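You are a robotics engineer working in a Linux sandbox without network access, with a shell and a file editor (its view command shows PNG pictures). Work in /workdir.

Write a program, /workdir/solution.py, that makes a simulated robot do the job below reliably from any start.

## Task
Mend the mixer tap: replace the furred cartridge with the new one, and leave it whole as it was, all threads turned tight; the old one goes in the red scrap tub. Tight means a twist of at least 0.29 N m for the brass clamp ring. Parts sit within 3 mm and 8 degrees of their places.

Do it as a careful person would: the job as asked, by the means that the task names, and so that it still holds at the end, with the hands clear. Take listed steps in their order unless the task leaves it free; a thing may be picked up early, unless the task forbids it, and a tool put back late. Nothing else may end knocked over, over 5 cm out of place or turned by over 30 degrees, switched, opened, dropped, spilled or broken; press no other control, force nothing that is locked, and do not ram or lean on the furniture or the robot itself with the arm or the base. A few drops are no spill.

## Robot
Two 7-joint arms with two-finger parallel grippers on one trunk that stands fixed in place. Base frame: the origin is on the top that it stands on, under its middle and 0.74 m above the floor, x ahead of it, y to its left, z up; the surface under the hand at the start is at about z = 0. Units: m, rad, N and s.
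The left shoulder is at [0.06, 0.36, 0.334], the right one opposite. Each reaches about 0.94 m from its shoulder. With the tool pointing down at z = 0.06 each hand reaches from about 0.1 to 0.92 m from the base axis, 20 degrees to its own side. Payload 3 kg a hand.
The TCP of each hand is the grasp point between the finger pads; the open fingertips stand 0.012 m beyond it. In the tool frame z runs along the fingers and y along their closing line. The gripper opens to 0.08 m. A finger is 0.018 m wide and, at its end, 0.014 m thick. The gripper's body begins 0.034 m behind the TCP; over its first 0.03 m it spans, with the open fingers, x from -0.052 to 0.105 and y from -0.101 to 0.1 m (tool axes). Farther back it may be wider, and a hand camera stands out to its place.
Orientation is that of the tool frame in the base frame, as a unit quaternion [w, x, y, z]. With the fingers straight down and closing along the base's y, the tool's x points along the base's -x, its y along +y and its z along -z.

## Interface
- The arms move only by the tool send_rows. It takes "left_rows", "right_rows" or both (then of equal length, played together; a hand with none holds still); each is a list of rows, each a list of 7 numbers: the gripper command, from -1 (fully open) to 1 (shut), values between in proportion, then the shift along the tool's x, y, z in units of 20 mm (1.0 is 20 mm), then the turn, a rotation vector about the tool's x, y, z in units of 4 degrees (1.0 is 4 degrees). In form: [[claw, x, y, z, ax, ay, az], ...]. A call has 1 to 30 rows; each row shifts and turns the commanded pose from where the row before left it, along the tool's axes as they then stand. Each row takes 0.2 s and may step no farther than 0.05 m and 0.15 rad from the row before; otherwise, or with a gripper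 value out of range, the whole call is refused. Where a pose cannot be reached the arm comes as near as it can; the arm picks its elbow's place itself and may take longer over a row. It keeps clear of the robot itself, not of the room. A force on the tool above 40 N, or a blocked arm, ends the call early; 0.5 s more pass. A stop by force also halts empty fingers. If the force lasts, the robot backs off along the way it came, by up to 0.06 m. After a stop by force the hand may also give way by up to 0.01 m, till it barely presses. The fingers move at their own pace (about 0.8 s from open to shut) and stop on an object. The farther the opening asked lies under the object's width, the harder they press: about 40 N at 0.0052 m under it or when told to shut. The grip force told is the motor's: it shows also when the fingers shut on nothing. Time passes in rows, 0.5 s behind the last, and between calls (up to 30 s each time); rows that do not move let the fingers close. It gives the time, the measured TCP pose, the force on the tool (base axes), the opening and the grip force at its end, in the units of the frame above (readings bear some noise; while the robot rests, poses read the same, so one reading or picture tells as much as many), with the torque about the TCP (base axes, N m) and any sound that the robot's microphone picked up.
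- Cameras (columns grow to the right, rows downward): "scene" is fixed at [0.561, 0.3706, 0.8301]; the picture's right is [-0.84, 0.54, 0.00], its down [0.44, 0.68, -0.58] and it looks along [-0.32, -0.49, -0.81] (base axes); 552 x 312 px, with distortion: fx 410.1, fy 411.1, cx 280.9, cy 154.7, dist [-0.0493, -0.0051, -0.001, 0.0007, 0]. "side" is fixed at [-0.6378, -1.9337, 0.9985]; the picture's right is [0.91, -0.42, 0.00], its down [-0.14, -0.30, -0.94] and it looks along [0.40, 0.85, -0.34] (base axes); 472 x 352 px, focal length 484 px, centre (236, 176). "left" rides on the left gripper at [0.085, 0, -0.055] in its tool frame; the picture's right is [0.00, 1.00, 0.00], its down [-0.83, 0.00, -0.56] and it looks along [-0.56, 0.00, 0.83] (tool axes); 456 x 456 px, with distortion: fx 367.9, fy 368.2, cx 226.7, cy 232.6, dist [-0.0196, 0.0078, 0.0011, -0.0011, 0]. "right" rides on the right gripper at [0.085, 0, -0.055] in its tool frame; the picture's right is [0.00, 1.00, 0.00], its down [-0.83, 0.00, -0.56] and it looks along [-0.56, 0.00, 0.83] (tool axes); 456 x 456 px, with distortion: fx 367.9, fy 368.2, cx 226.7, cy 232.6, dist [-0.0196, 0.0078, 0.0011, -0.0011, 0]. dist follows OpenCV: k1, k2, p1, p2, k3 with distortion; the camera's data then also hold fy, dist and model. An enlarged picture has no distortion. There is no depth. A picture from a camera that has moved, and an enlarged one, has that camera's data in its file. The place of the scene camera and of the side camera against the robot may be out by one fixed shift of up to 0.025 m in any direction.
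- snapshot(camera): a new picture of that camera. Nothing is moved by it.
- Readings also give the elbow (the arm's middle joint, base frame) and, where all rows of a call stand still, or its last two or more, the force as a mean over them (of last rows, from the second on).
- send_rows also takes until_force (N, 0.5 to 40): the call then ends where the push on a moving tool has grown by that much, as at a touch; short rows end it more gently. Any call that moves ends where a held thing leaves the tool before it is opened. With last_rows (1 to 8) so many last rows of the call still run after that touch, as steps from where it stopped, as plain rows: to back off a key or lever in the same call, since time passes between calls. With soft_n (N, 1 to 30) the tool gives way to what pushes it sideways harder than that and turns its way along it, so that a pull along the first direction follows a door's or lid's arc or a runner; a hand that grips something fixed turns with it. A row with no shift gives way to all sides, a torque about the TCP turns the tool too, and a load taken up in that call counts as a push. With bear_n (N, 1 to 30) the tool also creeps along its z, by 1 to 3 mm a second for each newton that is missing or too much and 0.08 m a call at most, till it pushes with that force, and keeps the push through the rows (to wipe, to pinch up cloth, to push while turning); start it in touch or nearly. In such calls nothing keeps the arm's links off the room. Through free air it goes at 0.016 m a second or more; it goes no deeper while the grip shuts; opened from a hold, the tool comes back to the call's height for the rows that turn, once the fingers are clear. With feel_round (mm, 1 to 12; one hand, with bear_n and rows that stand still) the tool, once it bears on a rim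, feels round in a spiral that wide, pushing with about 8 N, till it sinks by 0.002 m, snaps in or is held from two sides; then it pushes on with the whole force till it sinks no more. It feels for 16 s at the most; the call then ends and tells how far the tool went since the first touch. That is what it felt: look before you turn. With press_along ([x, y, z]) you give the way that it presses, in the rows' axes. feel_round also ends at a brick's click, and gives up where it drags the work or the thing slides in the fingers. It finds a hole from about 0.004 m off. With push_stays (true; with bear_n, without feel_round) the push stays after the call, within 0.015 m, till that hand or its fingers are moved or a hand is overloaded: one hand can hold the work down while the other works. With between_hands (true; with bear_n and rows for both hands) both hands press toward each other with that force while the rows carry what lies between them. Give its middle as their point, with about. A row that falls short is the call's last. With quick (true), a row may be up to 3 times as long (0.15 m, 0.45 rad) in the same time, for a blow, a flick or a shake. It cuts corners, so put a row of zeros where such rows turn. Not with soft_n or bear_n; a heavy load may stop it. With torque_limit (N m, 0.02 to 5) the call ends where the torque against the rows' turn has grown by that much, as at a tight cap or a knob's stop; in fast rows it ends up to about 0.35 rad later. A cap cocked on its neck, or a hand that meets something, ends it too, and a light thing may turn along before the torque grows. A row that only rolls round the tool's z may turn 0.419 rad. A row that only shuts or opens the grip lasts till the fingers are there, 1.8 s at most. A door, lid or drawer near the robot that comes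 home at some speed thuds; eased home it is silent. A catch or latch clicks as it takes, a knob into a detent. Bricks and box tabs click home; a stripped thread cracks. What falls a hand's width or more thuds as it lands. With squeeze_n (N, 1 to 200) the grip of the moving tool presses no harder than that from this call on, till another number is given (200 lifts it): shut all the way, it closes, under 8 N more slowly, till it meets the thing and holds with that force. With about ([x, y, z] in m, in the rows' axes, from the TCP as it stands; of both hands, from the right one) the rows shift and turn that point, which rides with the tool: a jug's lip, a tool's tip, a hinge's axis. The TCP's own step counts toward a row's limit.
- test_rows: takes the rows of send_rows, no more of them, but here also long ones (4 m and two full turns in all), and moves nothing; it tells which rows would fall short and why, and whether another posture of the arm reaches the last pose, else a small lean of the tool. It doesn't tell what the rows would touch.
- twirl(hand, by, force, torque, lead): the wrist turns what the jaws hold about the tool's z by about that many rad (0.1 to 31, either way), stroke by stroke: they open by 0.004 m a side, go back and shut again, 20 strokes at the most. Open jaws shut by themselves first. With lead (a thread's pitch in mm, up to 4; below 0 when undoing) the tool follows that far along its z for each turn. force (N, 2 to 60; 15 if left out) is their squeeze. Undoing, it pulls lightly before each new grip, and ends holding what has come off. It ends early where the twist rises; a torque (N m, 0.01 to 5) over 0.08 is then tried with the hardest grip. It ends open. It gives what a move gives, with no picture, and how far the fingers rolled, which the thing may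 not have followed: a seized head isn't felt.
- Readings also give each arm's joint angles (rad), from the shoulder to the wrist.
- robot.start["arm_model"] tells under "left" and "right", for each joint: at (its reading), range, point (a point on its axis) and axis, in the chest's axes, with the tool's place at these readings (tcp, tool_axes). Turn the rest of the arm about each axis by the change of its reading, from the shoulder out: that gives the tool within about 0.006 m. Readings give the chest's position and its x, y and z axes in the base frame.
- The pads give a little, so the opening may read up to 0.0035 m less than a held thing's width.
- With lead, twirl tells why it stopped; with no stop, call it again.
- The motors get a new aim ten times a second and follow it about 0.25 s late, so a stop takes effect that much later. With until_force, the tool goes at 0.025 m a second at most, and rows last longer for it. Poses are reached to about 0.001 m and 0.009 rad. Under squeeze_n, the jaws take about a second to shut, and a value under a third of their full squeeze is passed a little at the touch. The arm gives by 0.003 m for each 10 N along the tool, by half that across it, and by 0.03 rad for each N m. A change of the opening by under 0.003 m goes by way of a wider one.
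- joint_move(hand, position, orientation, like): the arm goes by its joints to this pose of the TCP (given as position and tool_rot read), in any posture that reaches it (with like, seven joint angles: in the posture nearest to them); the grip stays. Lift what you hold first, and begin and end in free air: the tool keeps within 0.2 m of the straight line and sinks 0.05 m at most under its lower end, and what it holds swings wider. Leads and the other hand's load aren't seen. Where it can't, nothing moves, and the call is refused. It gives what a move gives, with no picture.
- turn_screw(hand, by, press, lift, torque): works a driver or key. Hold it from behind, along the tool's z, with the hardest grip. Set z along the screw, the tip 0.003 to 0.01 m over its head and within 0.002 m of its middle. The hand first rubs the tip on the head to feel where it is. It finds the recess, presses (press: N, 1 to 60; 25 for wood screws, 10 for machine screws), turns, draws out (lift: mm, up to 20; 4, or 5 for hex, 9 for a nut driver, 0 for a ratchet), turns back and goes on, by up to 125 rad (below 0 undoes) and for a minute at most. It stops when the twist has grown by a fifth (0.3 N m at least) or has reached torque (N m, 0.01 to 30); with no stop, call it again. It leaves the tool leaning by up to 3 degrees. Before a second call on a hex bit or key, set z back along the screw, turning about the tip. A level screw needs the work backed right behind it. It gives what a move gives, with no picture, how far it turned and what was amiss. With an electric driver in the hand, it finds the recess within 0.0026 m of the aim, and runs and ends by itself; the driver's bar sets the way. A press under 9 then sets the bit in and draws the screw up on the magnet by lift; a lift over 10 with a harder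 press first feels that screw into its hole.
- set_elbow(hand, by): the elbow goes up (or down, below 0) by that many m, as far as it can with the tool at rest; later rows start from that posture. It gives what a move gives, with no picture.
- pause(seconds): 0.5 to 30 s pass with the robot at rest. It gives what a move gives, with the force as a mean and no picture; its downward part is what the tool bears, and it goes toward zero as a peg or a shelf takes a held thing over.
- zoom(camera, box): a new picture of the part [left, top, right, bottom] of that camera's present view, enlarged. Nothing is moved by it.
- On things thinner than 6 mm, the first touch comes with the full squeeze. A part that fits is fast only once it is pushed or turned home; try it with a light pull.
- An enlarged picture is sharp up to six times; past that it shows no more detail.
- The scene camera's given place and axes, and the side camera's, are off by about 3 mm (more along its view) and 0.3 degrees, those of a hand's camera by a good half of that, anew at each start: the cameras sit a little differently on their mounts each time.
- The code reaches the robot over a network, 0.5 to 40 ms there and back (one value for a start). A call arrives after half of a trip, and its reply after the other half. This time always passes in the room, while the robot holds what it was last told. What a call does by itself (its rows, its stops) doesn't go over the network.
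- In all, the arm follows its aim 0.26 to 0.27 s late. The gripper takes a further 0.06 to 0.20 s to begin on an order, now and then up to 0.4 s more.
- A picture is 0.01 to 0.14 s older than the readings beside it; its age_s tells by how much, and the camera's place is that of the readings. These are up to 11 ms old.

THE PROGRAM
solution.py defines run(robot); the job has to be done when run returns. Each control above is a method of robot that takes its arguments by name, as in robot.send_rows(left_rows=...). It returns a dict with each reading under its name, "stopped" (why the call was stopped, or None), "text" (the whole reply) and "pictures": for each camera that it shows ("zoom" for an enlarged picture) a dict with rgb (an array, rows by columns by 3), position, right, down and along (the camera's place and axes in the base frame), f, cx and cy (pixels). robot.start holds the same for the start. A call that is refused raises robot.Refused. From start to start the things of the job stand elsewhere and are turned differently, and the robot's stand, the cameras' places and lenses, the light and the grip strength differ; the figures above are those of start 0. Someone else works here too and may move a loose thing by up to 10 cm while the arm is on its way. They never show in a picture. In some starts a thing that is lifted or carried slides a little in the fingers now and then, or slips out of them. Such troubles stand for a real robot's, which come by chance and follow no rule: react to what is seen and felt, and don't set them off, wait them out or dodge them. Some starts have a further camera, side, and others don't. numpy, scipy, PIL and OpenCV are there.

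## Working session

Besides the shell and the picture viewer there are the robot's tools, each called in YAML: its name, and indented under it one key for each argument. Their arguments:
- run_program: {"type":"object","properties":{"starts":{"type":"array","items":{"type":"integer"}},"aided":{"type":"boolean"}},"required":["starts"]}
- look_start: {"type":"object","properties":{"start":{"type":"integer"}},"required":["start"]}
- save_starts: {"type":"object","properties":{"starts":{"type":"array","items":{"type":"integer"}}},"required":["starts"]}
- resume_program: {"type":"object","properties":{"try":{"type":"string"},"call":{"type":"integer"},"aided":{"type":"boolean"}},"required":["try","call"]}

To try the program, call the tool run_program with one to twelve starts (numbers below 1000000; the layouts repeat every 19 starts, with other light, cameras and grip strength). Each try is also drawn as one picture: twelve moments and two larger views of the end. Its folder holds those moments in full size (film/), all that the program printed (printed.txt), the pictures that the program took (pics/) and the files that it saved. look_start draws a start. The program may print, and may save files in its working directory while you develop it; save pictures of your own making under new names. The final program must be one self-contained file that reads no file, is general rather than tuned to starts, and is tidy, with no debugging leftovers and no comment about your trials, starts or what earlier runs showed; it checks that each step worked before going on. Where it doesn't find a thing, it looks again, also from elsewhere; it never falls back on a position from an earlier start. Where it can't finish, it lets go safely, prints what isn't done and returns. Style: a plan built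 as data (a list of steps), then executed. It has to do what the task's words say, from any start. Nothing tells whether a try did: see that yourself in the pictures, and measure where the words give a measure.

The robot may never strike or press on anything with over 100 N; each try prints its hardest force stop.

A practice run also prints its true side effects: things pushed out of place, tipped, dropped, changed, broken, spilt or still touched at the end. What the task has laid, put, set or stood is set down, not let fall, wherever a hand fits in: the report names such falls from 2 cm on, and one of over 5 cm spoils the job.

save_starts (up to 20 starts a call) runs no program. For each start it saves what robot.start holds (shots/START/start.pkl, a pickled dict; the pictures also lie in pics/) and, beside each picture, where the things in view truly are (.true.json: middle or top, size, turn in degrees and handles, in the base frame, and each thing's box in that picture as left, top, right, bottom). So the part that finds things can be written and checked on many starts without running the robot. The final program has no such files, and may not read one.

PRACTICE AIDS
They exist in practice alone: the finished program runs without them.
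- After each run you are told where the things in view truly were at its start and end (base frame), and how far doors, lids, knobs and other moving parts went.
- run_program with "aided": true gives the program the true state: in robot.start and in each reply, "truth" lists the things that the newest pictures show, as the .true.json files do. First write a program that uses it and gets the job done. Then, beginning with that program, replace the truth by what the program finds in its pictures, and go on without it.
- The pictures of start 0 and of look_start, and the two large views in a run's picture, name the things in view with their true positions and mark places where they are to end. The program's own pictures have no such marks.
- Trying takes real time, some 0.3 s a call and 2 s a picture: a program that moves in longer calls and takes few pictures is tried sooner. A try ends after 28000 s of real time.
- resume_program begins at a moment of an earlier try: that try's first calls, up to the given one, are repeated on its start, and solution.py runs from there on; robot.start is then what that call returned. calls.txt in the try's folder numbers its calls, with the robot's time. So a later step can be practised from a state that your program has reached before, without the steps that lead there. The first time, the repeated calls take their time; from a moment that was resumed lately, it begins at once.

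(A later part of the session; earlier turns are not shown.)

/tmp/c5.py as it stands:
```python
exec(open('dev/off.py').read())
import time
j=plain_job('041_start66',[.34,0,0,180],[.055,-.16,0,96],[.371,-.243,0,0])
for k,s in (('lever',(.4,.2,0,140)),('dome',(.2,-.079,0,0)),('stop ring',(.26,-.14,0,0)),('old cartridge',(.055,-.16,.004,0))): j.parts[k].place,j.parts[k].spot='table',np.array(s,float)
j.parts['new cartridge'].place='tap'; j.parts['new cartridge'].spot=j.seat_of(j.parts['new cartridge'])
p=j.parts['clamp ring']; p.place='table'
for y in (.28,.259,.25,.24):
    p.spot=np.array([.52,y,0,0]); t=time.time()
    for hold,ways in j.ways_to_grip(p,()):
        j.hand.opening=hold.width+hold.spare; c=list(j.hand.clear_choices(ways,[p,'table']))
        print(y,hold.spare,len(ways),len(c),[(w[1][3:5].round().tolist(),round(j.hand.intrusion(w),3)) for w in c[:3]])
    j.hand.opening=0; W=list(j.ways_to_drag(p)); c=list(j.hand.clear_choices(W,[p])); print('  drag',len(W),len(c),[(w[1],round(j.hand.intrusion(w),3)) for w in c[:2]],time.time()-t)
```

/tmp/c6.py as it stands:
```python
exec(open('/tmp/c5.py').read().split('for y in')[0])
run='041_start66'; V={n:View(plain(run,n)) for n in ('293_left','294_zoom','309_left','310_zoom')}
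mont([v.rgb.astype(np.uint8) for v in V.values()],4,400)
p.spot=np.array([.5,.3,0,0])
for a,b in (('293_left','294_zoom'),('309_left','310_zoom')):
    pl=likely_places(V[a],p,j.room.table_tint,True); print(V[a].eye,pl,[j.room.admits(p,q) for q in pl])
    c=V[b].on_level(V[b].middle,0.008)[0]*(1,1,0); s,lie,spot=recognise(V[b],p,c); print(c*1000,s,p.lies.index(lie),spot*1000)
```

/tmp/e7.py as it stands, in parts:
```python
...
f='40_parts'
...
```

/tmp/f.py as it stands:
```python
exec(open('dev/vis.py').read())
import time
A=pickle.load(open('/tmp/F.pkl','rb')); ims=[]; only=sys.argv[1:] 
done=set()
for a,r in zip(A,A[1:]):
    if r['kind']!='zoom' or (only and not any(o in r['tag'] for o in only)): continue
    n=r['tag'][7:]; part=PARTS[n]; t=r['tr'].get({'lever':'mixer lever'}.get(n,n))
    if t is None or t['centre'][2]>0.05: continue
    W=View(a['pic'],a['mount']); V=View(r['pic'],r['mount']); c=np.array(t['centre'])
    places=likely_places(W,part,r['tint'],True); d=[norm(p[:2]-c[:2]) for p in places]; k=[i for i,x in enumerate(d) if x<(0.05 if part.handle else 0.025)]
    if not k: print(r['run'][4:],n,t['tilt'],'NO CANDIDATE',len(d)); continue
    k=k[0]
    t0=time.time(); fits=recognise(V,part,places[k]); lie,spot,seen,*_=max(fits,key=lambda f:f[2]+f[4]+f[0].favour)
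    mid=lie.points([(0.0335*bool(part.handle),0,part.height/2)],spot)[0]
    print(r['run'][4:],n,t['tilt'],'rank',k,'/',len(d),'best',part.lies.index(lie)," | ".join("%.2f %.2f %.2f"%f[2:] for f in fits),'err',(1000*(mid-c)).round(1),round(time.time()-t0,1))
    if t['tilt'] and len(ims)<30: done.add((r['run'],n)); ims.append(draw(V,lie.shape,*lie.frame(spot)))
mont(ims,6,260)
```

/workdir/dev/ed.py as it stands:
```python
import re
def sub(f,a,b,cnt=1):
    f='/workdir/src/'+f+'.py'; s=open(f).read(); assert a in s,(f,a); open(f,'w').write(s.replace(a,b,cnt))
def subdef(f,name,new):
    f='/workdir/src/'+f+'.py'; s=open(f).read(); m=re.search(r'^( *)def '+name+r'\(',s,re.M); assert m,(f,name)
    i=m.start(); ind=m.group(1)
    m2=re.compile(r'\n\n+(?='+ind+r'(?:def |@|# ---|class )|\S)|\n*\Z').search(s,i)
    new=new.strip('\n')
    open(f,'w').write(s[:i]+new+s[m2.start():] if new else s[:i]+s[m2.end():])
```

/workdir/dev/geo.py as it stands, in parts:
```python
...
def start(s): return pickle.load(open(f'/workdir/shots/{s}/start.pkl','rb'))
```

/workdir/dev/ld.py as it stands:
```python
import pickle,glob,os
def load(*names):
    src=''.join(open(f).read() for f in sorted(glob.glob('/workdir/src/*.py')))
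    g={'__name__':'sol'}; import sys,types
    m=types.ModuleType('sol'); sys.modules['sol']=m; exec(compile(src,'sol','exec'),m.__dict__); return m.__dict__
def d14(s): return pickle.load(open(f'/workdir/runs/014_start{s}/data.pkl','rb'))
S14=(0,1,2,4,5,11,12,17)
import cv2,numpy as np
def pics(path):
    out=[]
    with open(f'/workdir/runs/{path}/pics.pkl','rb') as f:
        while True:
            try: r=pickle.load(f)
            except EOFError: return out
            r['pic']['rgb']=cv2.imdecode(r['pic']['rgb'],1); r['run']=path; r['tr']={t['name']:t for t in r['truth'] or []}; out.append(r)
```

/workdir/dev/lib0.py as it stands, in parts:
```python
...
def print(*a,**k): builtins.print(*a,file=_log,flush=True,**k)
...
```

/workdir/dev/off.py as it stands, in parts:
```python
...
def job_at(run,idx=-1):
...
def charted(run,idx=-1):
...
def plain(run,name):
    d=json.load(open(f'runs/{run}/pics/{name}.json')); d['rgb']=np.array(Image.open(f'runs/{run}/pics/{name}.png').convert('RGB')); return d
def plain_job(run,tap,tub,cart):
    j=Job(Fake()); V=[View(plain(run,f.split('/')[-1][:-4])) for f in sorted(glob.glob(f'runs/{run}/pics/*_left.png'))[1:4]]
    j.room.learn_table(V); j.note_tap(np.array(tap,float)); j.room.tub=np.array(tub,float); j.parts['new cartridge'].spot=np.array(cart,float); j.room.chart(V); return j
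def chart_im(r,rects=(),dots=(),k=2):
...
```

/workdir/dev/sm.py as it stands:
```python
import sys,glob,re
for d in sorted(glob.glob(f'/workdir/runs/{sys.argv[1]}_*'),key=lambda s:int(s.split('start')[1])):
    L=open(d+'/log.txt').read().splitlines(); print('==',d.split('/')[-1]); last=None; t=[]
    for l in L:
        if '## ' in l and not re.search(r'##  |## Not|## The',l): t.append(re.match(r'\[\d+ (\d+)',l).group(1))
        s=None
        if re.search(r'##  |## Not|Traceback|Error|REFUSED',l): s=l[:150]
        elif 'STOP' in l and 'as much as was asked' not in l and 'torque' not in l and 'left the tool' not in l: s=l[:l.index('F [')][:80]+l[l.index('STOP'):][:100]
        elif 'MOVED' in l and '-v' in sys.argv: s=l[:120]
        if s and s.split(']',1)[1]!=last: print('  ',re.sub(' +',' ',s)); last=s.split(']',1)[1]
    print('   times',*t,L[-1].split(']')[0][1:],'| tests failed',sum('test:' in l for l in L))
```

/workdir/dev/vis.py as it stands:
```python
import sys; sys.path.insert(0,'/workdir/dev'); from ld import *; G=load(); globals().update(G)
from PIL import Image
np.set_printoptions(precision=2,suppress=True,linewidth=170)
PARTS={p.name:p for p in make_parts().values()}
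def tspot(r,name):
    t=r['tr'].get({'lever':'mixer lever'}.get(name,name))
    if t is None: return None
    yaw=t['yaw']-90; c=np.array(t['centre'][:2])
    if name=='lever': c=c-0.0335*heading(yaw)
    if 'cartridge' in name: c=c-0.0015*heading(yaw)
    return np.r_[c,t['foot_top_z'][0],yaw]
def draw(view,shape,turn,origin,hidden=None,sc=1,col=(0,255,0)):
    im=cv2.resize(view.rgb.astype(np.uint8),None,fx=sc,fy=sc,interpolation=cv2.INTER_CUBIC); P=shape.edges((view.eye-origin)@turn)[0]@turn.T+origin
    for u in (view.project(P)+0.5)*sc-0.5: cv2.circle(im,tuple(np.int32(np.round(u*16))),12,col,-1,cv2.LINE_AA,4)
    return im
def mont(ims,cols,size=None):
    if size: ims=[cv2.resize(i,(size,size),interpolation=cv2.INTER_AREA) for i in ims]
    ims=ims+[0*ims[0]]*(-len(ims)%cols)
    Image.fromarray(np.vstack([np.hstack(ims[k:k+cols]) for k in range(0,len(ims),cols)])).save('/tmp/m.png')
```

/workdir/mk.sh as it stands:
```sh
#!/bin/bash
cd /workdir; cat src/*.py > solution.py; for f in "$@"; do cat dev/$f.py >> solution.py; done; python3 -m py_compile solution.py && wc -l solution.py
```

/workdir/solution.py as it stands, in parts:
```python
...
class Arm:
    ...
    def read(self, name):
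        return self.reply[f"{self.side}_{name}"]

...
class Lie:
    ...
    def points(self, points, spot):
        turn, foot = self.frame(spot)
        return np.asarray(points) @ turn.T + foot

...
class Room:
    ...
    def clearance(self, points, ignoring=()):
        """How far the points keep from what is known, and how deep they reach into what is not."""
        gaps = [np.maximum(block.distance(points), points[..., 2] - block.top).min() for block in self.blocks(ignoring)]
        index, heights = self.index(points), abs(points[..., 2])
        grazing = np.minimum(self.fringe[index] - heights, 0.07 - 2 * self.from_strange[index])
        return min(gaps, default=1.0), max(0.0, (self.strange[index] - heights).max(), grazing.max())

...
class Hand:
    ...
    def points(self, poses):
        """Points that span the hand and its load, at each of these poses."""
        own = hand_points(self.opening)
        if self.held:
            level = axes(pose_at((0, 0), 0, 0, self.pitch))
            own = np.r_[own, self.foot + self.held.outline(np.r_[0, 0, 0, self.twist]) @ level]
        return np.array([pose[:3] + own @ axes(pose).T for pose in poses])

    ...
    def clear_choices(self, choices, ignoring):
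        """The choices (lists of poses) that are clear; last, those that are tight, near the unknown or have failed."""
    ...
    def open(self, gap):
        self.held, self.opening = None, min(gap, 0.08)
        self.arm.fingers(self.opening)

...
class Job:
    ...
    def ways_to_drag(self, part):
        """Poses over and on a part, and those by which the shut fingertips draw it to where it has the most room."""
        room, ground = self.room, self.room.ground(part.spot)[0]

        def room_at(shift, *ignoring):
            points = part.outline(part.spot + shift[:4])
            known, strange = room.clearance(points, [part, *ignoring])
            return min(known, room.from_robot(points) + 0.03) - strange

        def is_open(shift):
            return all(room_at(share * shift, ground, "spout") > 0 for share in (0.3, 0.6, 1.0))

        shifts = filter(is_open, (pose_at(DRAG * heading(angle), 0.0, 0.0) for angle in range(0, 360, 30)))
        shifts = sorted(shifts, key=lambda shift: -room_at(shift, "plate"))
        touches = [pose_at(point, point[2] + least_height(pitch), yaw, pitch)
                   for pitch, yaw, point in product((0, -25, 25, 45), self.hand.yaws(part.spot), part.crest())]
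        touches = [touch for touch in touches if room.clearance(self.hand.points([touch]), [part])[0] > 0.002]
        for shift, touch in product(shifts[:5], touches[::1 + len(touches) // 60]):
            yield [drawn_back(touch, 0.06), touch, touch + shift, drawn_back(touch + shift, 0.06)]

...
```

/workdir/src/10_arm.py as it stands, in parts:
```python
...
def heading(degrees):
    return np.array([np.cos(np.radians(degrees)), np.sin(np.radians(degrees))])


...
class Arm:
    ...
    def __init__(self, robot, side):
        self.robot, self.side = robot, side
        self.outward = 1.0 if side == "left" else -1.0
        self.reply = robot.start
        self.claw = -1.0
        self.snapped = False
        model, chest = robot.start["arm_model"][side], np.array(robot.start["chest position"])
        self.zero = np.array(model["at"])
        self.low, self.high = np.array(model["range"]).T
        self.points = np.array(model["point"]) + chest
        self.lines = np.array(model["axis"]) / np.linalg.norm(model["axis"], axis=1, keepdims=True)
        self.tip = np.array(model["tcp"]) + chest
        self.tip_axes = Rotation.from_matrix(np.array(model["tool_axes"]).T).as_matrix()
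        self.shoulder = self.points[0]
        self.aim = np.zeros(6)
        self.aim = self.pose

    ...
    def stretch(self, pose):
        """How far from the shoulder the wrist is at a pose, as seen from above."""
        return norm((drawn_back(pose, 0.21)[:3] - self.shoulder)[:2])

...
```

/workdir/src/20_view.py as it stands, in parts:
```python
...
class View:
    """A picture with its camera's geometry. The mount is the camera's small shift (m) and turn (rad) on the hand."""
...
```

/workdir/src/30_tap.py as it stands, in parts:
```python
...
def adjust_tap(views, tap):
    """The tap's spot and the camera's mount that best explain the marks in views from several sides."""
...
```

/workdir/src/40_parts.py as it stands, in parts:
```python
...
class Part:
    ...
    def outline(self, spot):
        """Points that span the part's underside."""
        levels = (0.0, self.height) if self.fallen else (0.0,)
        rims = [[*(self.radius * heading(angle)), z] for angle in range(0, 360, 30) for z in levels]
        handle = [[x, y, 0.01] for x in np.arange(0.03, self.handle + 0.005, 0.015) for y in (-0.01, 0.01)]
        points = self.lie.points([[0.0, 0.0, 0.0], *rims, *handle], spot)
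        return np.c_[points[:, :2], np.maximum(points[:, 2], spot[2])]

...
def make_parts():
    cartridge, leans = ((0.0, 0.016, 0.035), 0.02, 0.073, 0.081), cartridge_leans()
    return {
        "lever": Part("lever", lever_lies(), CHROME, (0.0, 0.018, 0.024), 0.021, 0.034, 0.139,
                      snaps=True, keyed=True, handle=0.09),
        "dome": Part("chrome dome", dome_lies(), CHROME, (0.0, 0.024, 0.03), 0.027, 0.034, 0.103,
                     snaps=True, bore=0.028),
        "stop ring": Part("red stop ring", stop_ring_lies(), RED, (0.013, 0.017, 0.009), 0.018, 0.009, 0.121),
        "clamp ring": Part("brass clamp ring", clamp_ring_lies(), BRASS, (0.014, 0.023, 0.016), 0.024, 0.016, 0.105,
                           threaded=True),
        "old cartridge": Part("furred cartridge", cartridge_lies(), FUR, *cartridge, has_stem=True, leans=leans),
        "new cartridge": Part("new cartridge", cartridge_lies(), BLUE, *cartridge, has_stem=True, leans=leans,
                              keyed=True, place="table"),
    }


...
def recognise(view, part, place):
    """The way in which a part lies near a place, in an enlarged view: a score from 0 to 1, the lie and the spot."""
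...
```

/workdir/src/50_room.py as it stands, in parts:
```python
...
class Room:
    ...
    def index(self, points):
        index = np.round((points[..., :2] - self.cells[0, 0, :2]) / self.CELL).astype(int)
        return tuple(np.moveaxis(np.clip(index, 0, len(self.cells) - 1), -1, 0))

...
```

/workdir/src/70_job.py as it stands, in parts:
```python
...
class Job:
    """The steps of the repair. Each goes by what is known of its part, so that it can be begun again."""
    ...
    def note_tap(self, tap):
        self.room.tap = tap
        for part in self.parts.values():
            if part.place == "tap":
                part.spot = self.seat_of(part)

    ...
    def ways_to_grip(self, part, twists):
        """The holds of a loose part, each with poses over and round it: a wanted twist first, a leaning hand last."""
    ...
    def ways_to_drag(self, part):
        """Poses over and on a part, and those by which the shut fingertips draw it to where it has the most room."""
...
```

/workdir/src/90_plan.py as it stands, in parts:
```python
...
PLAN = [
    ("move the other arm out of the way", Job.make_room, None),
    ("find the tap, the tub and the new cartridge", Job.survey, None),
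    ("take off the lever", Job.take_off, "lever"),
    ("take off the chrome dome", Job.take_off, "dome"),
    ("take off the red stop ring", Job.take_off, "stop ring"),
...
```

View /tmp/m.png

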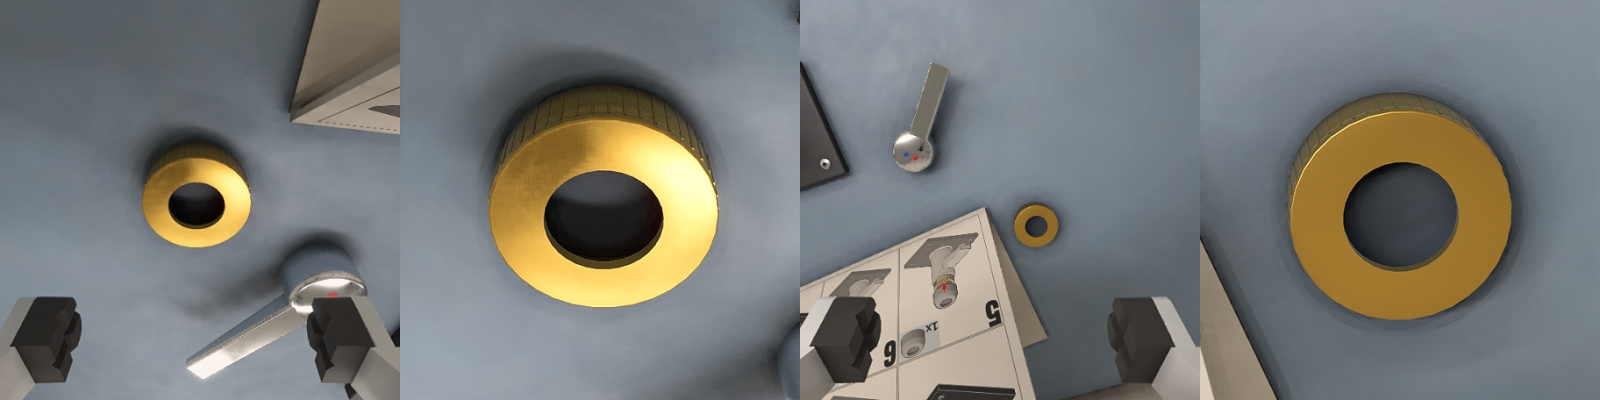

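```bash
cd /workdir; cat runs/041_start66/pics/310_zoom.json; cat >> /tmp/c6.py <<'EOF'
s,lie,spot=recognise(V[b],p,pl[0]); print(s,p.lies.index(lie),spot*1000)
keep=p.lies
for l in keep:
    p.lies=[l]; print(recognise(V[b],p,pl[0])[::2])
EOF
python3 /tmp/c6.py
```

```text
{"position": [0.3909, 0.2522, 0.3621], "right": [0.3069, 0.9517, 0.0051], "down": [0.9175, -0.2973, 0.2641], "along": [0.2529, -0.0763, -0.9645], "f": 1859.9, "cx": 13.5, "cy": 117.3, "age_s": 0.025}[0.52 0.26 0.14] [array([0.44, 0.24, 0.  ])] [np.True_]
[434.94 238.76   0.  ] 0.6224063448340208 0 [438.78 240.7    0.     0.  ]
[0.39 0.25 0.36] [array([0.52, 0.26, 0.  ])] [np.True_]
[483.75 224.19   0.  ] 0.19163591924262188 2 [   501.51    226.11      0.   -99283.33]
0.8278596347842715 0 [519.82 257.05   0.     0.  ]
(np.float64(0.8278596347842715), array([0.52, 0.26, 0.  , 0.  ]))
(np.float64(0.4723295834540292), array([0.52, 0.26, 0.  , 0.  ]))
(np.float64(0.26351540344536417), array([0.52, 0.26, 0.  , 9.28]))
```

```bash
cd /workdir; cp runs/041_start66/solution.py solution.py; sed -i 's/for y in (.28,.259,.25,.24)/for y in (.259,.257,.255)/' /tmp/c5.py; python3 /tmp/c5.py | cut -c1-150; cat > /tmp/e8.py <<'EOF'
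exec(open('dev/ed.py').read())
sub('70_job','''        touches = [touch for touch in touches if room.clearance(self.hand.points([touch]), [part])[0] > 0.002]
''','''        touches = [touch for touch, in self.hand.clear_choices(([touch] for touch in touches), [part])]
''')
EOF
python3 /tmp/e8.py; ./mk.sh;  python3 /tmp/c5.py | cut -c1-150
```

```text
0.259 0.024 28 0 []
0.259 0.01 28 0 []
0.259 0.024 84 8 [([-82.0, -25.0], np.float64(0.04)), ([-92.0, -25.0], np.float64(0.042)), ([-72.0, -25.0], np.float64(0.048))]
0.259 0.01 84 9 [([-82.0, -25.0], np.float64(0.04)), ([-92.0, -25.0], np.float64(0.042)), ([-72.0, -25.0], np.float64(0.048))]
  drag 290 18 [(array([  0.52,   0.27,   0.03, -62.4 , -25.  ,   0.  ]), 0.0), (array([  0.52,   0.27,   0.03, -62.4 , -25.  ,   0.  ]), 0.0)] 1.44006
0.257 0.024 28 0 []
0.257 0.01 28 0 []
0.257 0.024 84 8 [([-93.0, -25.0], np.float64(0.042)), ([-73.0, -25.0], np.float64(0.048)), ([-83.0, -25.0], np.float64(0.048))]
0.257 0.01 84 9 [([-93.0, -25.0], np.float64(0.042)), ([-73.0, -25.0], np.float64(0.048)), ([-83.0, -25.0], np.float64(0.048))]
  drag 300 8 [(array([  0.53,   0.26,   0.03, -42.64, -25.  ,   0.  ]), np.float64(0.042)), (array([  0.53,   0.26,   0.03, -42.64, -25.  ,   0.  ]), 
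0.255 0.024 28 0 []
0.255 0.01 28 0 []
0.255 0.024 84 7 [([-73.0, -25.0], np.float64(0.05)), ([-83.0, -25.0], np.float64(0.05)), ([-93.0, -25.0], np.float64(0.05))]
0.255 0.01 84 8 [([-73.0, -25.0], np.float64(0.05)), ([-83.0, -25.0], np.float64(0.05)), ([-93.0, -25.0], np.float64(0.05))]
  drag 300 16 [(array([  0.52,   0.27,   0.03, -42.87, -25.  ,   0.  ]), 0.0), (array([  0.52,   0.27,   0.03, -42.87, -25.  ,   0.  ]), 0.0)] 1.53766
2132 solution.py
0.259 0.024 28 0 []
0.259 0.01 28 0 []
0.259 0.024 84 8 [([-82.0, -25.0], np.float64(0.04)), ([-92.0, -25.0], np.float64(0.042)), ([-72.0, -25.0], np.float64(0.048))]
0.259 0.01 84 9 [([-82.0, -25.0], np.float64(0.04)), ([-92.0, -25.0], np.float64(0.042)), ([-72.0, -25.0], np.float64(0.048))]
  drag 215 170 [(array([  0.53,   0.28,   0.03, -52.4 , -25.  ,   0.  ]), 0.0), (array([  0.53,   0.28,   0.03, -62.4 , -25.  ,   0.  ]), 0.0)] 1.4688
0.257 0.024 28 0 []
0.257 0.01 28 0 []
0.257 0.024 84 8 [([-93.0, -25.0], np.float64(0.042)), ([-73.0, -25.0], np.float64(0.048)), ([-83.0, -25.0], np.float64(0.048))]
0.257 0.01 84 9 [([-93.0, -25.0], np.float64(0.042)), ([-73.0, -25.0], np.float64(0.048)), ([-83.0, -25.0], np.float64(0.048))]
  drag 280 224 [(array([  0.51,   0.27,   0.03, -52.64, -25.  ,   0.  ]), 0.0), (array([  0.53,   0.27,   0.03, -62.64, -25.  ,   0.  ]), 0.0)] 1.5519
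0.255 0.024 28 0 []
0.255 0.01 28 0 []
0.255 0.024 84 7 [([-73.0, -25.0], np.float64(0.05)), ([-83.0, -25.0], np.float64(0.05)), ([-93.0, -25.0], np.float64(0.05))]
0.255 0.01 84 8 [([-73.0, -25.0], np.float64(0.05)), ([-83.0, -25.0], np.float64(0.05)), ([-93.0, -25.0], np.float64(0.05))]
  drag 255 200 [(array([  0.51,   0.27,   0.03, -52.87, -25.  ,   0.  ]), 0.0), (array([  0.51,   0.27,   0.03, -62.87, -25.  ,   0.  ]), 0.0)] 1.5553
```

```bash
cd /workdir; grep -n "src" dev/ld.py; mv src src_new; cp -r src_041 src; python3 /tmp/c5.py | cut -c1-150; rm -r src; mv src_new src
```

```text
3:    src=''.join(open(f).read() for f in sorted(glob.glob('/workdir/src/*.py')))
5:    m=types.ModuleType('sol'); sys.modules['sol']=m; exec(compile(src,'sol','exec'),m.__dict__); return m.__dict__
0.259 0.024 28 0 []
0.259 0.01 28 0 []
0.259 0.024 84 0 []
0.259 0.01 84 0 []
  drag 290 5 [(array([  0.52,   0.27,   0.03, -62.4 , -25.  ,   0.  ]), 0.0), (array([  0.52,   0.27,   0.03, -62.4 , -25.  ,   0.  ]), 0.0)] 1.676783
0.257 0.024 28 0 []
0.257 0.01 28 0 []
0.257 0.024 84 0 []
0.257 0.01 84 0 []
  drag 300 0 [] 1.7080132961273193
0.255 0.024 28 0 []
0.255 0.01 28 0 []
0.255 0.024 84 0 []
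0.255 0.01 84 0 []
  drag 300 9 [(array([  0.52,   0.27,   0.03, -42.87, -25.  ,   0.  ]), 0.0), (array([  0.52,   0.27,   0.03, -42.87, -25.  ,   0.  ]), 0.0)] 1.848037
```

```bash
cd /workdir; cat > /tmp/c7.py <<'EOF'
exec(open('dev/off.py').read())
import sys,time
rng=np.random.default_rng(1); ims=[]
for run in sys.argv[2:]:
    j,P,T=charted(run,12)
    idx=next(i for i,r in enumerate(P) if r['tag'].startswith('find new'))
    for p in j.parts.values(): p.place,p.spot=P[idx]['spots'][p.name]
    t=job_at(run)[2]['leaflet']; im=chart_im(j.room,[(*t['centre'][:2],t['yaw'],.42,.193)],[p.spot for p in j.parts.values()],2)
    cnt=[0,0,0,0]
    for k,p in j.parts.items():
        if k=='old cartridge': continue
        home=p.spot.copy()
        for a in range(0,360,30):
            p.spot=home+np.r_[rng.uniform(0.06,0.1)*heading(a+rng.uniform(0,30)),0,rng.uniform(-30,30)]
            kn,st=j.room.clearance(p.outline(p.spot),[p])
            if kn<0.008 or (j.room.strange[j.room.index(p.outline(p.spot))]>0).any(): continue
            kind=3
            for n,(hold,ways) in enumerate(j.ways_to_grip(p,())):
                j.hand.opening=hold.width+hold.spare
                if any(0.24<j.arm.stretch(w[1]) for w in j.hand.clear_choices(ways,[p,'table'])): kind=min(n,1); break
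            if kind==3:
                j.hand.opening=0
                if any(0.24<j.arm.stretch(w[1]) for w in j.hand.clear_choices(j.ways_to_drag(p),[p])): kind=2
            cnt[kind]+=1
            if kind>1: print(run,k,p.spot[:2].round(3).tolist(),kind)
            cv2.circle(im,(int((p.spot[1]+0.7025)*400),int((p.spot[0]+0.4525)*400)),3,[(0,150,0),(255,0,0),(0,140,255),(0,0,255)][kind],-1)
        p.spot=home
    print(run,cnt); ims.append(im[100:480,100:540])
cv2.imwrite(sys.argv[1],np.hstack(ims))
EOF
(python3 /tmp/c7.py /tmp/a.png 040_start44 040_start45 040_start46 040_start48 > /tmp/a.txt &  python3 /tmp/c7.py /tmp/b.png 040_start50 040_start51 040_start54 039_start5 > /tmp/b.txt; wait); cat /tmp/a.txt /tmp/b.txt; python3 -c "
import cv2,numpy as np; cv2.imwrite('/tmp/m.png',np.vstack([cv2.imread('/tmp/a.png'),cv2.imread('/tmp/b.png')]))"
```

```text
Traceback (most recent call last):
  File "/tmp/c7.py", line 6, in <module>
    idx=next(i for i,r in enumerate(P) if r['tag'].startswith('find new'))
StopIteration
Traceback (most recent call last):
  File "/tmp/c7.py", line 6, in <module>
    idx=next(i for i,r in enumerate(P) if r['tag'].startswith('find new'))
StopIteration
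Traceback (most recent call last):
  File "<string>", line 2, in <module>
    import cv2,numpy as np; cv2.imwrite('/tmp/m.png',np.vstack([cv2.imread('/tmp/a.png'),cv2.imread('/tmp/b.png')]))
                                                     ~~~~~~~~~^^^^^^^^^^^^^^^^^^^^^^^^^^^^^^^^^^^^^^^^^^^^^^^^^^^^^
ValueError: all the input array dimensions except for the concatenation axis must match exactly, but along dimension 1, the array at index 0 has size 1656 and the array at index 1 has size 1368
```

```bash
cd /workdir; sed -i "s/r\['tag'\].startswith('find new')/r['tag'].startswith('pick_up new')/" /tmp/c7.py; (python3 /tmp/c7.py /tmp/a.png 040_start44 040_start45 040_start46 040_start48 > /tmp/a.txt &  python3 /tmp/c7.py /tmp/b.png 040_start50 040_start51 040_start54 039_start5 > /tmp/b.txt; wait); cat /tmp/a.txt /tmp/b.txt; python3 -c "
import cv2,numpy as np; cv2.imwrite('/tmp/m.png',np.vstack([cv2.imread('/tmp/a.png'),cv2.imread('/tmp/b.png')]))"
```

```text
040_start44 stop ring [0.212, -0.176] 2
040_start44 stop ring [0.152, -0.249] 2
040_start44 [39, 1, 2, 0]
040_start45 stop ring [0.477, 0.158] 2
040_start45 [30, 3, 1, 0]
040_start46 [36, 3, 0, 0]
040_start48 stop ring [0.494, 0.146] 2
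040_start48 stop ring [0.511, 0.158] 2
040_start48 [38, 1, 2, 0]
040_start50 [32, 0, 0, 0]
040_start51 [31, 2, 0, 0]
040_start54 [32, 7, 0, 0]
039_start5 [34, 6, 0, 0]
```

View /tmp/m.png

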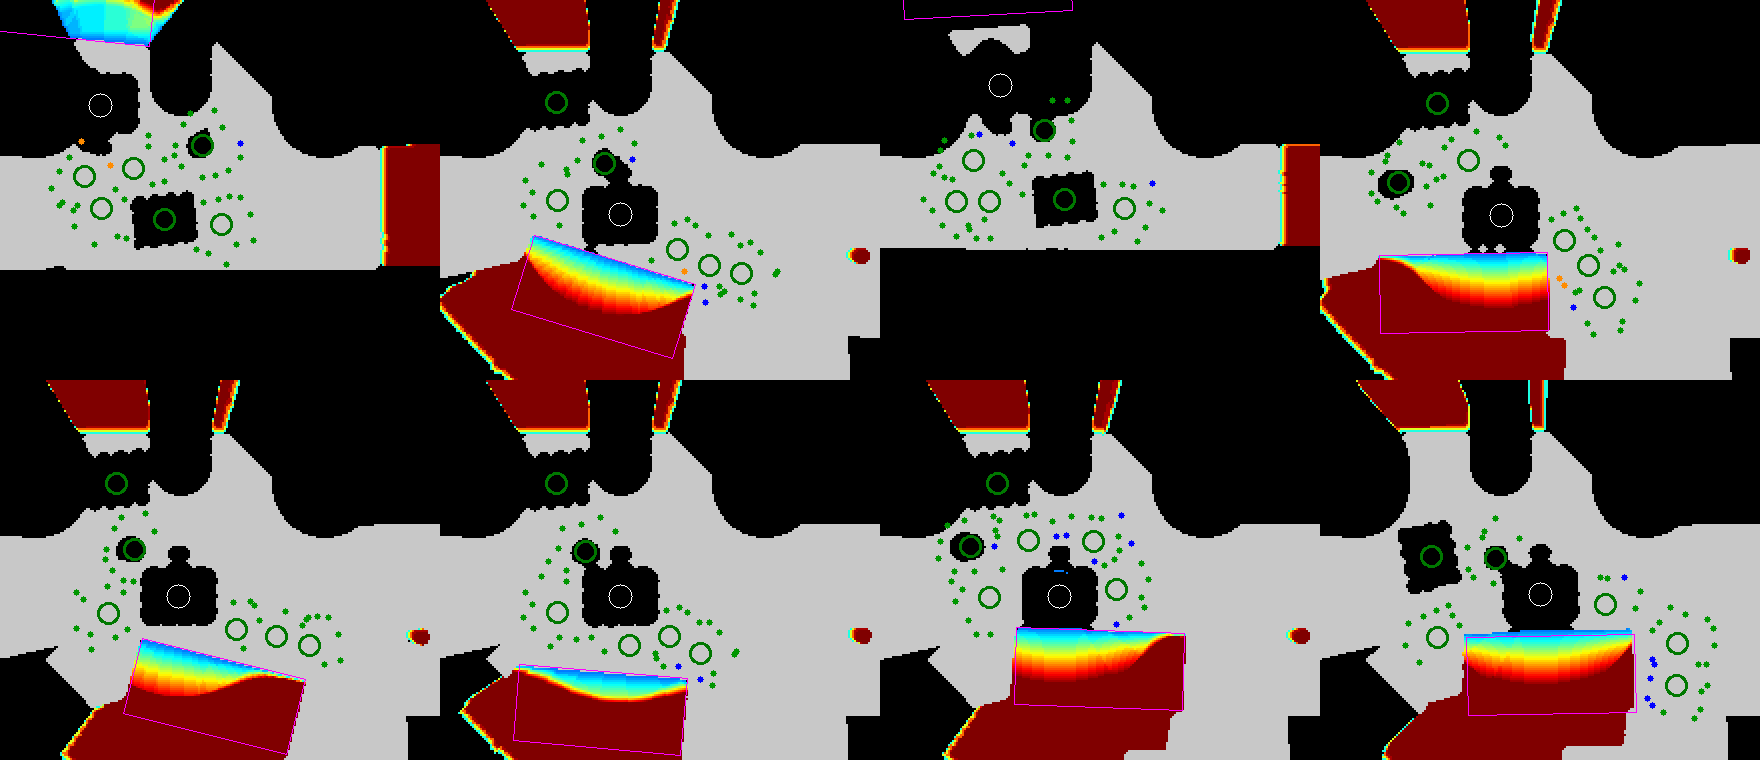

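```bash
cd /workdir; ./mk.sh trace
```

```text
2213 solution.py
```

run_program:
  starts: [62,66,71,72,73,74,75,76,77,78,79,80]
  aided: true

```text
start 62: the program ran to its end; ended at 657 s after 513 calls; force stops 0; side effects: none; picture: runs/042_start62/film.png
truly, at the start (base frame, m): new cartridge middle [0.241, -0.013, 0.036], turned -158.0 degrees; chrome dome middle [0.34, 0.1, 0.12], turned -90.0 degrees; mixer lever middle [0.306, 0.1, 0.155], turned -90.0 degrees; red scrap tub top [0.239, -0.173, 0.004], turned -169.0 degrees; leaflet middle [0.523, 0.119, 0.133], turned -89.0 degrees
truly, at the end (base frame, m): new cartridge middle [0.338, 0.101, 0.117], turned -89.0 degrees; chrome dome middle [0.34, 0.1, 0.12], turned -97.0 degrees; mixer lever middle [0.306, 0.1, 0.155], turned -90.0 degrees; furred cartridge middle [0.24, -0.173, 0.04], turned -119.0 degrees; red scrap tub top [0.239, -0.173, 0.004], turned -169.0 degrees; leaflet middle [0.523, 0.119, 0.133], turned -89.0 degrees; red scrap tub middle [0.239, -0.173, 0.02], turned 11.0 degrees; little body lotion bottle middle [0.36, -1.12, 0.036], turned -90.0 degrees
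  tightened to 0.39 N m
The tap is mended.

start 66: the program ran to its end; ended at 591 s after 478 calls; force stops 0; side effects: none; picture: runs/042_start66/film.png
truly, at the start (base frame, m): new cartridge middle [0.371, -0.243, 0.036], turned 151.0 degrees; chrome dome middle [0.34, 0.0, 0.12], turned -90.0 degrees; mixer lever middle [0.306, 0.0, 0.155], turned -90.0 degrees; red scrap tub top [0.055, -0.16, 0.004], turned 96.0 degrees; leaflet middle [0.602, 0.012, 0.133], turned -83.0 degrees
truly, at the end (base frame, m): new cartridge middle [0.338, 0.0, 0.117], turned -90.0 degrees; chrome dome middle [0.34, 0.0, 0.12], turned -90.0 degrees; mixer lever middle [0.307, 0.0, 0.155], turned -89.0 degrees; red scrap tub top [0.055, -0.16, 0.004], turned 96.0 degrees; leaflet middle [0.602, 0.012, 0.133], turned -83.0 degrees; red scrap tub middle [0.055, -0.16, 0.02], turned -84.0 degrees
  tightened to 0.48 N m
The tap is mended.

start 71: the program ran to its end; ended at 604 s after 521 calls; force stops 0; side effects: none; picture: runs/042_start71/film.png
truly, at the start (base frame, m): new cartridge middle [0.263, -0.238, 0.036], turned -141.0 degrees; chrome dome middle [0.34, 0.0, 0.12], turned -90.0 degrees; mixer lever middle [0.306, 0.0, 0.155], turned -90.0 degrees; red scrap tub top [0.055, -0.16, 0.004], turned 96.0 degrees; leaflet middle [0.556, 0.099, 0.133], turned -99.0 degrees
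truly, at the end (base frame, m): new cartridge middle [0.339, 0.0, 0.117], turned -90.0 degrees; chrome dome middle [0.34, 0.0, 0.12], turned -90.0 degrees; mixer lever middle [0.306, 0.0, 0.155], turned -90.0 degrees; furred cartridge middle [0.056, -0.161, 0.04], turned -128.0 degrees; red scrap tub top [0.055, -0.16, 0.004], turned 96.0 degrees; leaflet middle [0.556, 0.099, 0.133], turned -99.0 degrees; red scrap tub middle [0.055, -0.16, 0.02], turned -84.0 degrees
  tightened to 0.41 N m
The tap is mended.

start 72: the program ran to its end; ended at 584 s after 485 calls; force stops 0; side effects: none; picture: runs/042_start72/film.png
truly, at the start (base frame, m): new cartridge middle [0.287, -0.201, 0.036], turned -59.0 degrees; chrome dome middle [0.34, 0.0, 0.12], turned -90.0 degrees; mixer lever middle [0.306, 0.0, 0.155], turned -90.0 degrees; red scrap tub top [0.055, -0.16, 0.004], turned 96.0 degrees; leaflet middle [0.565, 0.126, 0.133], turned -91.0 degrees
truly, at the end (base frame, m): new cartridge middle [0.339, 0.0, 0.117], turned -91.0 degrees; chrome dome middle [0.34, 0.0, 0.12], turned -89.0 degrees; mixer lever middle [0.307, 0.0, 0.155], turned -89.0 degrees; furred cartridge middle [0.055, -0.16, 0.04], turned -128.0 degrees; red scrap tub top [0.055, -0.16, 0.004], turned 96.0 degrees; leaflet middle [0.565, 0.126, 0.133], turned -91.0 degrees; red scrap tub middle [0.055, -0.16, 0.02], turned -84.0 degrees
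  tightened to 0.38 N m
The tap is mended.

start 73: the program ran to its end; ended at 795 s after 791 calls; force stops 0; side effects: none; picture: runs/042_start73/film.png
truly, at the start (base frame, m): new cartridge middle [0.214, -0.228, 0.036], turned 3.0 degrees; chrome dome middle [0.34, 0.0, 0.12], turned -90.0 degrees; mixer lever middle [0.306, 0.0, 0.155], turned -90.0 degrees; red scrap tub top [0.055, -0.16, 0.004], turned 96.0 degrees; leaflet middle [0.52, 0.096, 0.133], turned -92.0 degrees
truly, at the end (base frame, m): new cartridge middle [0.339, 0.001, 0.117], turned -90.0 degrees; chrome dome middle [0.34, 0.0, 0.12], turned -87.0 degrees; mixer lever middle [0.306, 0.0, 0.155], turned -90.0 degrees; furred cartridge middle [0.055, -0.162, 0.04], turned -128.0 degrees; red scrap tub top [0.055, -0.16, 0.004], turned 96.0 degrees; leaflet middle [0.52, 0.096, 0.133], turned -92.0 degrees; red scrap tub middle [0.055, -0.16, 0.02], turned -84.0 degrees
  tightened to 0.37 N m
The tap is mended.

start 74: the program ran to its end; ended at 620 s after 496 calls; force stops 0; side effects: none; picture: runs/042_start74/film.png
truly, at the start (base frame, m): new cartridge middle [0.209, -0.147, 0.036], turned -133.0 degrees; chrome dome middle [0.29, 0.15, 0.12], turned -90.0 degrees; mixer lever middle [0.256, 0.15, 0.155], turned -90.0 degrees; red scrap tub top [0.162, -0.035, 0.004], turned -176.0 degrees; leaflet middle [0.547, 0.119, 0.133], turned -79.0 degrees
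truly, at the end (base frame, m): new cartridge middle [0.288, 0.15, 0.117], turned -91.0 degrees; chrome dome middle [0.29, 0.15, 0.12], turned -90.0 degrees; mixer lever middle [0.257, 0.15, 0.155], turned -89.0 degrees; furred cartridge middle [0.161, -0.035, 0.04], turned -123.0 degrees; red scrap tub top [0.162, -0.035, 0.004], turned -176.0 degrees; leaflet middle [0.547, 0.119, 0.133], turned -79.0 degrees; red scrap tub middle [0.162, -0.035, 0.02], turned 4.0 degrees; little body lotion bottle middle [0.31, -1.07, 0.036], turned -90.0 degrees; white dental kit middle [0.39, -1.07, 0.013], turned -90.0 degrees; blue dental kit middle [0.45, -1.07, 0.013], turned -90.0 degrees; little conditioner bottle middle [0.31, -1.14, 0.036], turned -90.0 degrees; little bath gel bottle middle [0.22, -1.14, 0.036], turned -90.0 degrees
  tightened to 0.40 N m
The tap is mended.

start 75: the program ran to its end; ended at 659 s after 544 calls; force stops 0; side effects: none; picture: runs/042_start75/film.png
truly, at the start (base frame, m): new cartridge middle [0.33, -0.284, 0.036], turned -158.0 degrees; chrome dome middle [0.34, 0.0, 0.12], turned -90.0 degrees; mixer lever middle [0.306, 0.0, 0.155], turned -90.0 degrees; red scrap tub top [0.055, -0.16, 0.004], turned 96.0 degrees; leaflet middle [0.567, 0.051, 0.133], turned -74.0 degrees
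truly, at the end (base frame, m): new cartridge middle [0.339, 0.0, 0.117], turned -90.0 degrees; chrome dome middle [0.34, 0.0, 0.12], turned -90.0 degrees; mixer lever middle [0.307, 0.0, 0.155], turned -90.0 degrees; furred cartridge middle [0.055, -0.16, 0.04], turned -128.0 degrees; red scrap tub top [0.055, -0.16, 0.004], turned 96.0 degrees; leaflet middle [0.567, 0.051, 0.133], turned -74.0 degrees; red scrap tub middle [0.055, -0.16, 0.02], turned -84.0 degrees
  tightened to 0.43 N m
The tap is mended.

start 76: the program ran to its end; ended at 649 s after 538 calls; force stops 0; side effects: none; picture: runs/042_start76/film.png
truly, at the start (base frame, m): new cartridge middle [0.245, -0.167, 0.036], turned 152.0 degrees; chrome dome middle [0.34, 0.0, 0.12], turned -90.0 degrees; mixer lever middle [0.306, 0.0, 0.155], turned -90.0 degrees; red scrap tub top [0.055, -0.16, 0.004], turned 96.0 degrees; leaflet middle [0.524, -0.058, 0.133], turned -90.0 degrees
truly, at the end (base frame, m): chrome dome middle [0.34, 0.0, 0.12], turned -89.0 degrees; mixer lever middle [0.306, 0.0, 0.155], turned -90.0 degrees; red scrap tub top [0.055, -0.16, 0.004], turned 96.0 degrees; leaflet middle [0.524, -0.058, 0.133], turned -90.0 degrees; red scrap tub middle [0.055, -0.16, 0.02], turned -84.0 degrees
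  tightened to 0.41 N m
The tap is mended.

start 77: the program ran to its end; ended at 1027 s after 938 calls; force stops 0; side effects: none; picture: runs/042_start77/film.png
truly, at the start (base frame, m): new cartridge middle [0.236, 0.018, 0.036], turned -62.0 degrees; chrome dome middle [0.06, -0.2, 0.12], turned 90.0 degrees; mixer lever middle [0.094, -0.2, 0.155], turned 90.0 degrees; red scrap tub top [0.345, -0.04, 0.004], turned -84.0 degrees; red scrap tub middle [0.345, -0.04, 0.02], turned 96.0 degrees
truly, at the end (base frame, m): new cartridge middle [0.061, -0.2, 0.117], turned 89.0 degrees; chrome dome middle [0.06, -0.2, 0.12], turned 89.0 degrees; mixer lever middle [0.093, -0.201, 0.155], turned 89.0 degrees; furred cartridge middle [0.346, -0.043, 0.04], turned 105.0 degrees; red scrap tub top [0.345, -0.04, 0.004], turned -84.0 degrees; leaflet middle [-0.224, -0.171, 0.133], turned 84.0 degrees; red scrap tub middle [0.345, -0.04, 0.02], turned 96.0 degrees
  the new cartridge has to be taken anew
  the brass clamp ring has left the fingers
  tightened to 0.52 N m
  the chrome dome has to be taken anew
The tap is mended.

start 78: the program ran to its end; ended at 665 s after 541 calls; force stops 0; side effects: none; picture: runs/042_start78/film.png
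truly, at the start (base frame, m): new cartridge middle [0.136, -0.012, 0.036], turned -124.0 degrees; chrome dome middle [0.01, -0.15, 0.12], turned 90.0 degrees; mixer lever middle [0.044, -0.15, 0.155], turned 90.0 degrees; red scrap tub top [0.295, 0.01, 0.004], turned -84.0 degrees
truly, at the end (base frame, m): new cartridge middle [0.011, -0.15, 0.117], turned 91.0 degrees; chrome dome middle [0.01, -0.15, 0.12], turned 90.0 degrees; mixer lever middle [0.043, -0.15, 0.155], turned 90.0 degrees; furred cartridge middle [0.296, 0.01, 0.04], turned 130.0 degrees; red scrap tub top [0.295, 0.01, 0.004], turned -84.0 degrees; leaflet middle [-0.231, -0.23, 0.133], turned 76.0 degrees; red scrap tub middle [0.295, 0.01, 0.02], turned 96.0 degrees
  tightened to 0.38 N m
The tap is mended.

start 79: the program ran to its end; ended at 608 s after 510 calls; force stops 0; side effects: none; picture: runs/042_start79/film.png
truly, at the start (base frame, m): new cartridge middle [0.389, -0.231, 0.036], turned -69.0 degrees; chrome dome middle [0.34, 0.0, 0.12], turned -90.0 degrees; mixer lever middle [0.306, 0.0, 0.155], turned -90.0 degrees; red scrap tub top [0.055, -0.16, 0.004], turned 96.0 degrees; leaflet middle [0.579, 0.107, 0.133], turned -102.0 degrees
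truly, at the end (base frame, m): new cartridge middle [0.339, 0.001, 0.117], turned -91.0 degrees; chrome dome middle [0.34, 0.0, 0.12], turned -89.0 degrees; mixer lever middle [0.307, 0.0, 0.155], turned -89.0 degrees; furred cartridge middle [0.055, -0.159, 0.04], turned -129.0 degrees; red scrap tub top [0.055, -0.16, 0.004], turned 96.0 degrees; leaflet middle [0.579, 0.107, 0.133], turned -102.0 degrees; red scrap tub middle [0.055, -0.16, 0.02], turned -84.0 degrees
  tightened to 0.40 N m
The tap is mended.

start 80: the program ran to its end; ended at 612 s after 509 calls; force stops 0; side effects: none; picture: runs/042_start80/film.png
truly, at the start (base frame, m): new cartridge middle [0.123, -0.122, 0.036], turned 133.0 degrees; chrome dome middle [0.01, -0.2, 0.12], turned 90.0 degrees; mixer lever middle [0.044, -0.2, 0.155], turned 90.0 degrees; red scrap tub top [0.295, -0.04, 0.004], turned -84.0 degrees
truly, at the end (base frame, m): new cartridge middle [0.011, -0.2, 0.117], turned 91.0 degrees; chrome dome middle [0.01, -0.2, 0.12], turned 92.0 degrees; mixer lever middle [0.043, -0.2, 0.155], turned 90.0 degrees; furred cartridge middle [0.296, -0.041, 0.04], turned 105.0 degrees; red scrap tub top [0.295, -0.04, 0.004], turned -84.0 degrees; leaflet middle [-0.238, -0.164, 0.133], turned 90.0 degrees; red scrap tub middle [0.295, -0.04, 0.02], turned 96.0 degrees
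  tightened to 0.41 N m
The tap is mended.
```

```bash
cd /workdir; python3 dev/sm.py 042 -v | grep -v times; cat dev/inj3.py; cat > dev/mkres.py <<'EOF'
exec(open('dev/off.py').read())
import base64,zlib
def mkres(run,tap,tub,cart,code,first):
    j=plain_job(run,tap,tub,cart)
    Z=[View(plain(run,f.split('/')[-1][:-4])) for f in sorted(glob.glob(f'runs/{run}/pics/*_zoom.png'))[:12]]
    tap,mount=adjust_tap([v for v in Z if 0.3<v.eye[2]<0.42],j.room.tap); print(tap,mount)
    s=pickle.load(open(f"shots/{run.split('start')[1]}/start.pkl",'rb'))
    d=dict(room={k:getattr(j.room,k) for k in 'bare from_bare from_edge from_strange strange fringe table_tint tub'.split()}|{'tap':tap},mount=mount,model=s['arm_model'],chest=s['chest position'])
    open('dev/res.py','w').write(f'''
import base64,zlib
_d=pickle.loads(zlib.decompress(base64.b64decode({base64.b64encode(zlib.compress(pickle.dumps(d)))!r})))
_init2=Job.__init__
def _res(j,robot):
    robot.start.setdefault('arm_model',_d['model']); robot.start.setdefault('chest position',_d['chest'])
    _init2(j,robot); j.hand.mount=_d['mount']
    for k,v in _d['room'].items(): setattr(j.room,k,v)
    j.note_tap(j.room.tap); P=j.parts
    def put(k,*s,place='table'): P[k].place,P[k].spot=place,np.array(s,float)
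    put('new cartridge',*{cart})
{code}
Job.__init__=_res
PLAN[:]={first}
''')
EOF
```

```text
== 042_start62
   [400 513s] ## tightened to 0.39 N m
== 042_start66
   [380 473s] ## tightened to 0.48 N m
== 042_start71
   [419 488s] ## tightened to 0.41 N m
== 042_start72
   [380 462s] ## tightened to 0.38 N m
== 042_start73
   [686 671s] ## tightened to 0.37 N m
== 042_start74
   [393 497s] ## tightened to 0.40 N m
== 042_start75
   [431 517s] ## tightened to 0.43 N m
== 042_start76
   [434 521s] ## tightened to 0.41 N m
== 042_start77
   [432 461s] ## the new cartridge has to be taken anew
   [488 527s] ## the brass clamp ring has left the fingers
   [716 779s] ## tightened to 0.52 N m
   [859 932s] ## the chrome dome has to be taken anew
== 042_start78
   [439 534s] ## tightened to 0.38 N m
== 042_start79
   [408 487s] ## tightened to 0.40 N m
== 042_start80
   [403 474s] ## tightened to 0.41 N m


# ======== development: slips made on purpose while carrying to the tap
import random
_send=Arm.send; _rng=[None]; _done=set()
def _slipping(s,rows,**o):
    j=_job[0]
    if _rng[0] is None:
        _rng[0]=random.Random(int(1e5*s.robot.start['left_position'][0])+int(1e5*s.robot.start['right_position'][1])+int(100*s.robot.start['pictures']['left']['f']))
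        _rng.append(['new cartridge',_rng[0].choice(['brass clamp ring','chrome dome','lever','red stop ring'])])
    p=j.hand.held
    if s.side=='left' and p and not o and s.claw==1 and j.in_tub(j.parts['old cartridge']) and p.name in _rng[1] and p.name not in _done and len(rows)>=5 and sum(abs(r[1])+abs(r[2]) for r in rows)>3:
        _done.add(p.name); k=_rng[0].randrange(1,len(rows)*2//3)
        c=max(1-(j.hand.opening+0.014)/0.04,-1)
        _send(s,rows[:k]+[[c]+rows[k][1:]]+[[c,0,0,0,0,0,0]]*3); _send(s,[[1,0,0,0,0,0,0]],squeeze_n=200); print('  SLIP MADE '+p.name); return
    _send(s,rows,**o)
Arm.send=_slipping
```

save_starts:
  starts: [62,66]

```text
shots/62: start.pkl, pics/000_scene.true.json, pics/000_right.true.json, pics/000_left.true.json, pics/000_side.true.json
shots/66: start.pkl, pics/000_scene.true.json, pics/000_right.true.json, pics/000_left.true.json, pics/000_side.true.json
```

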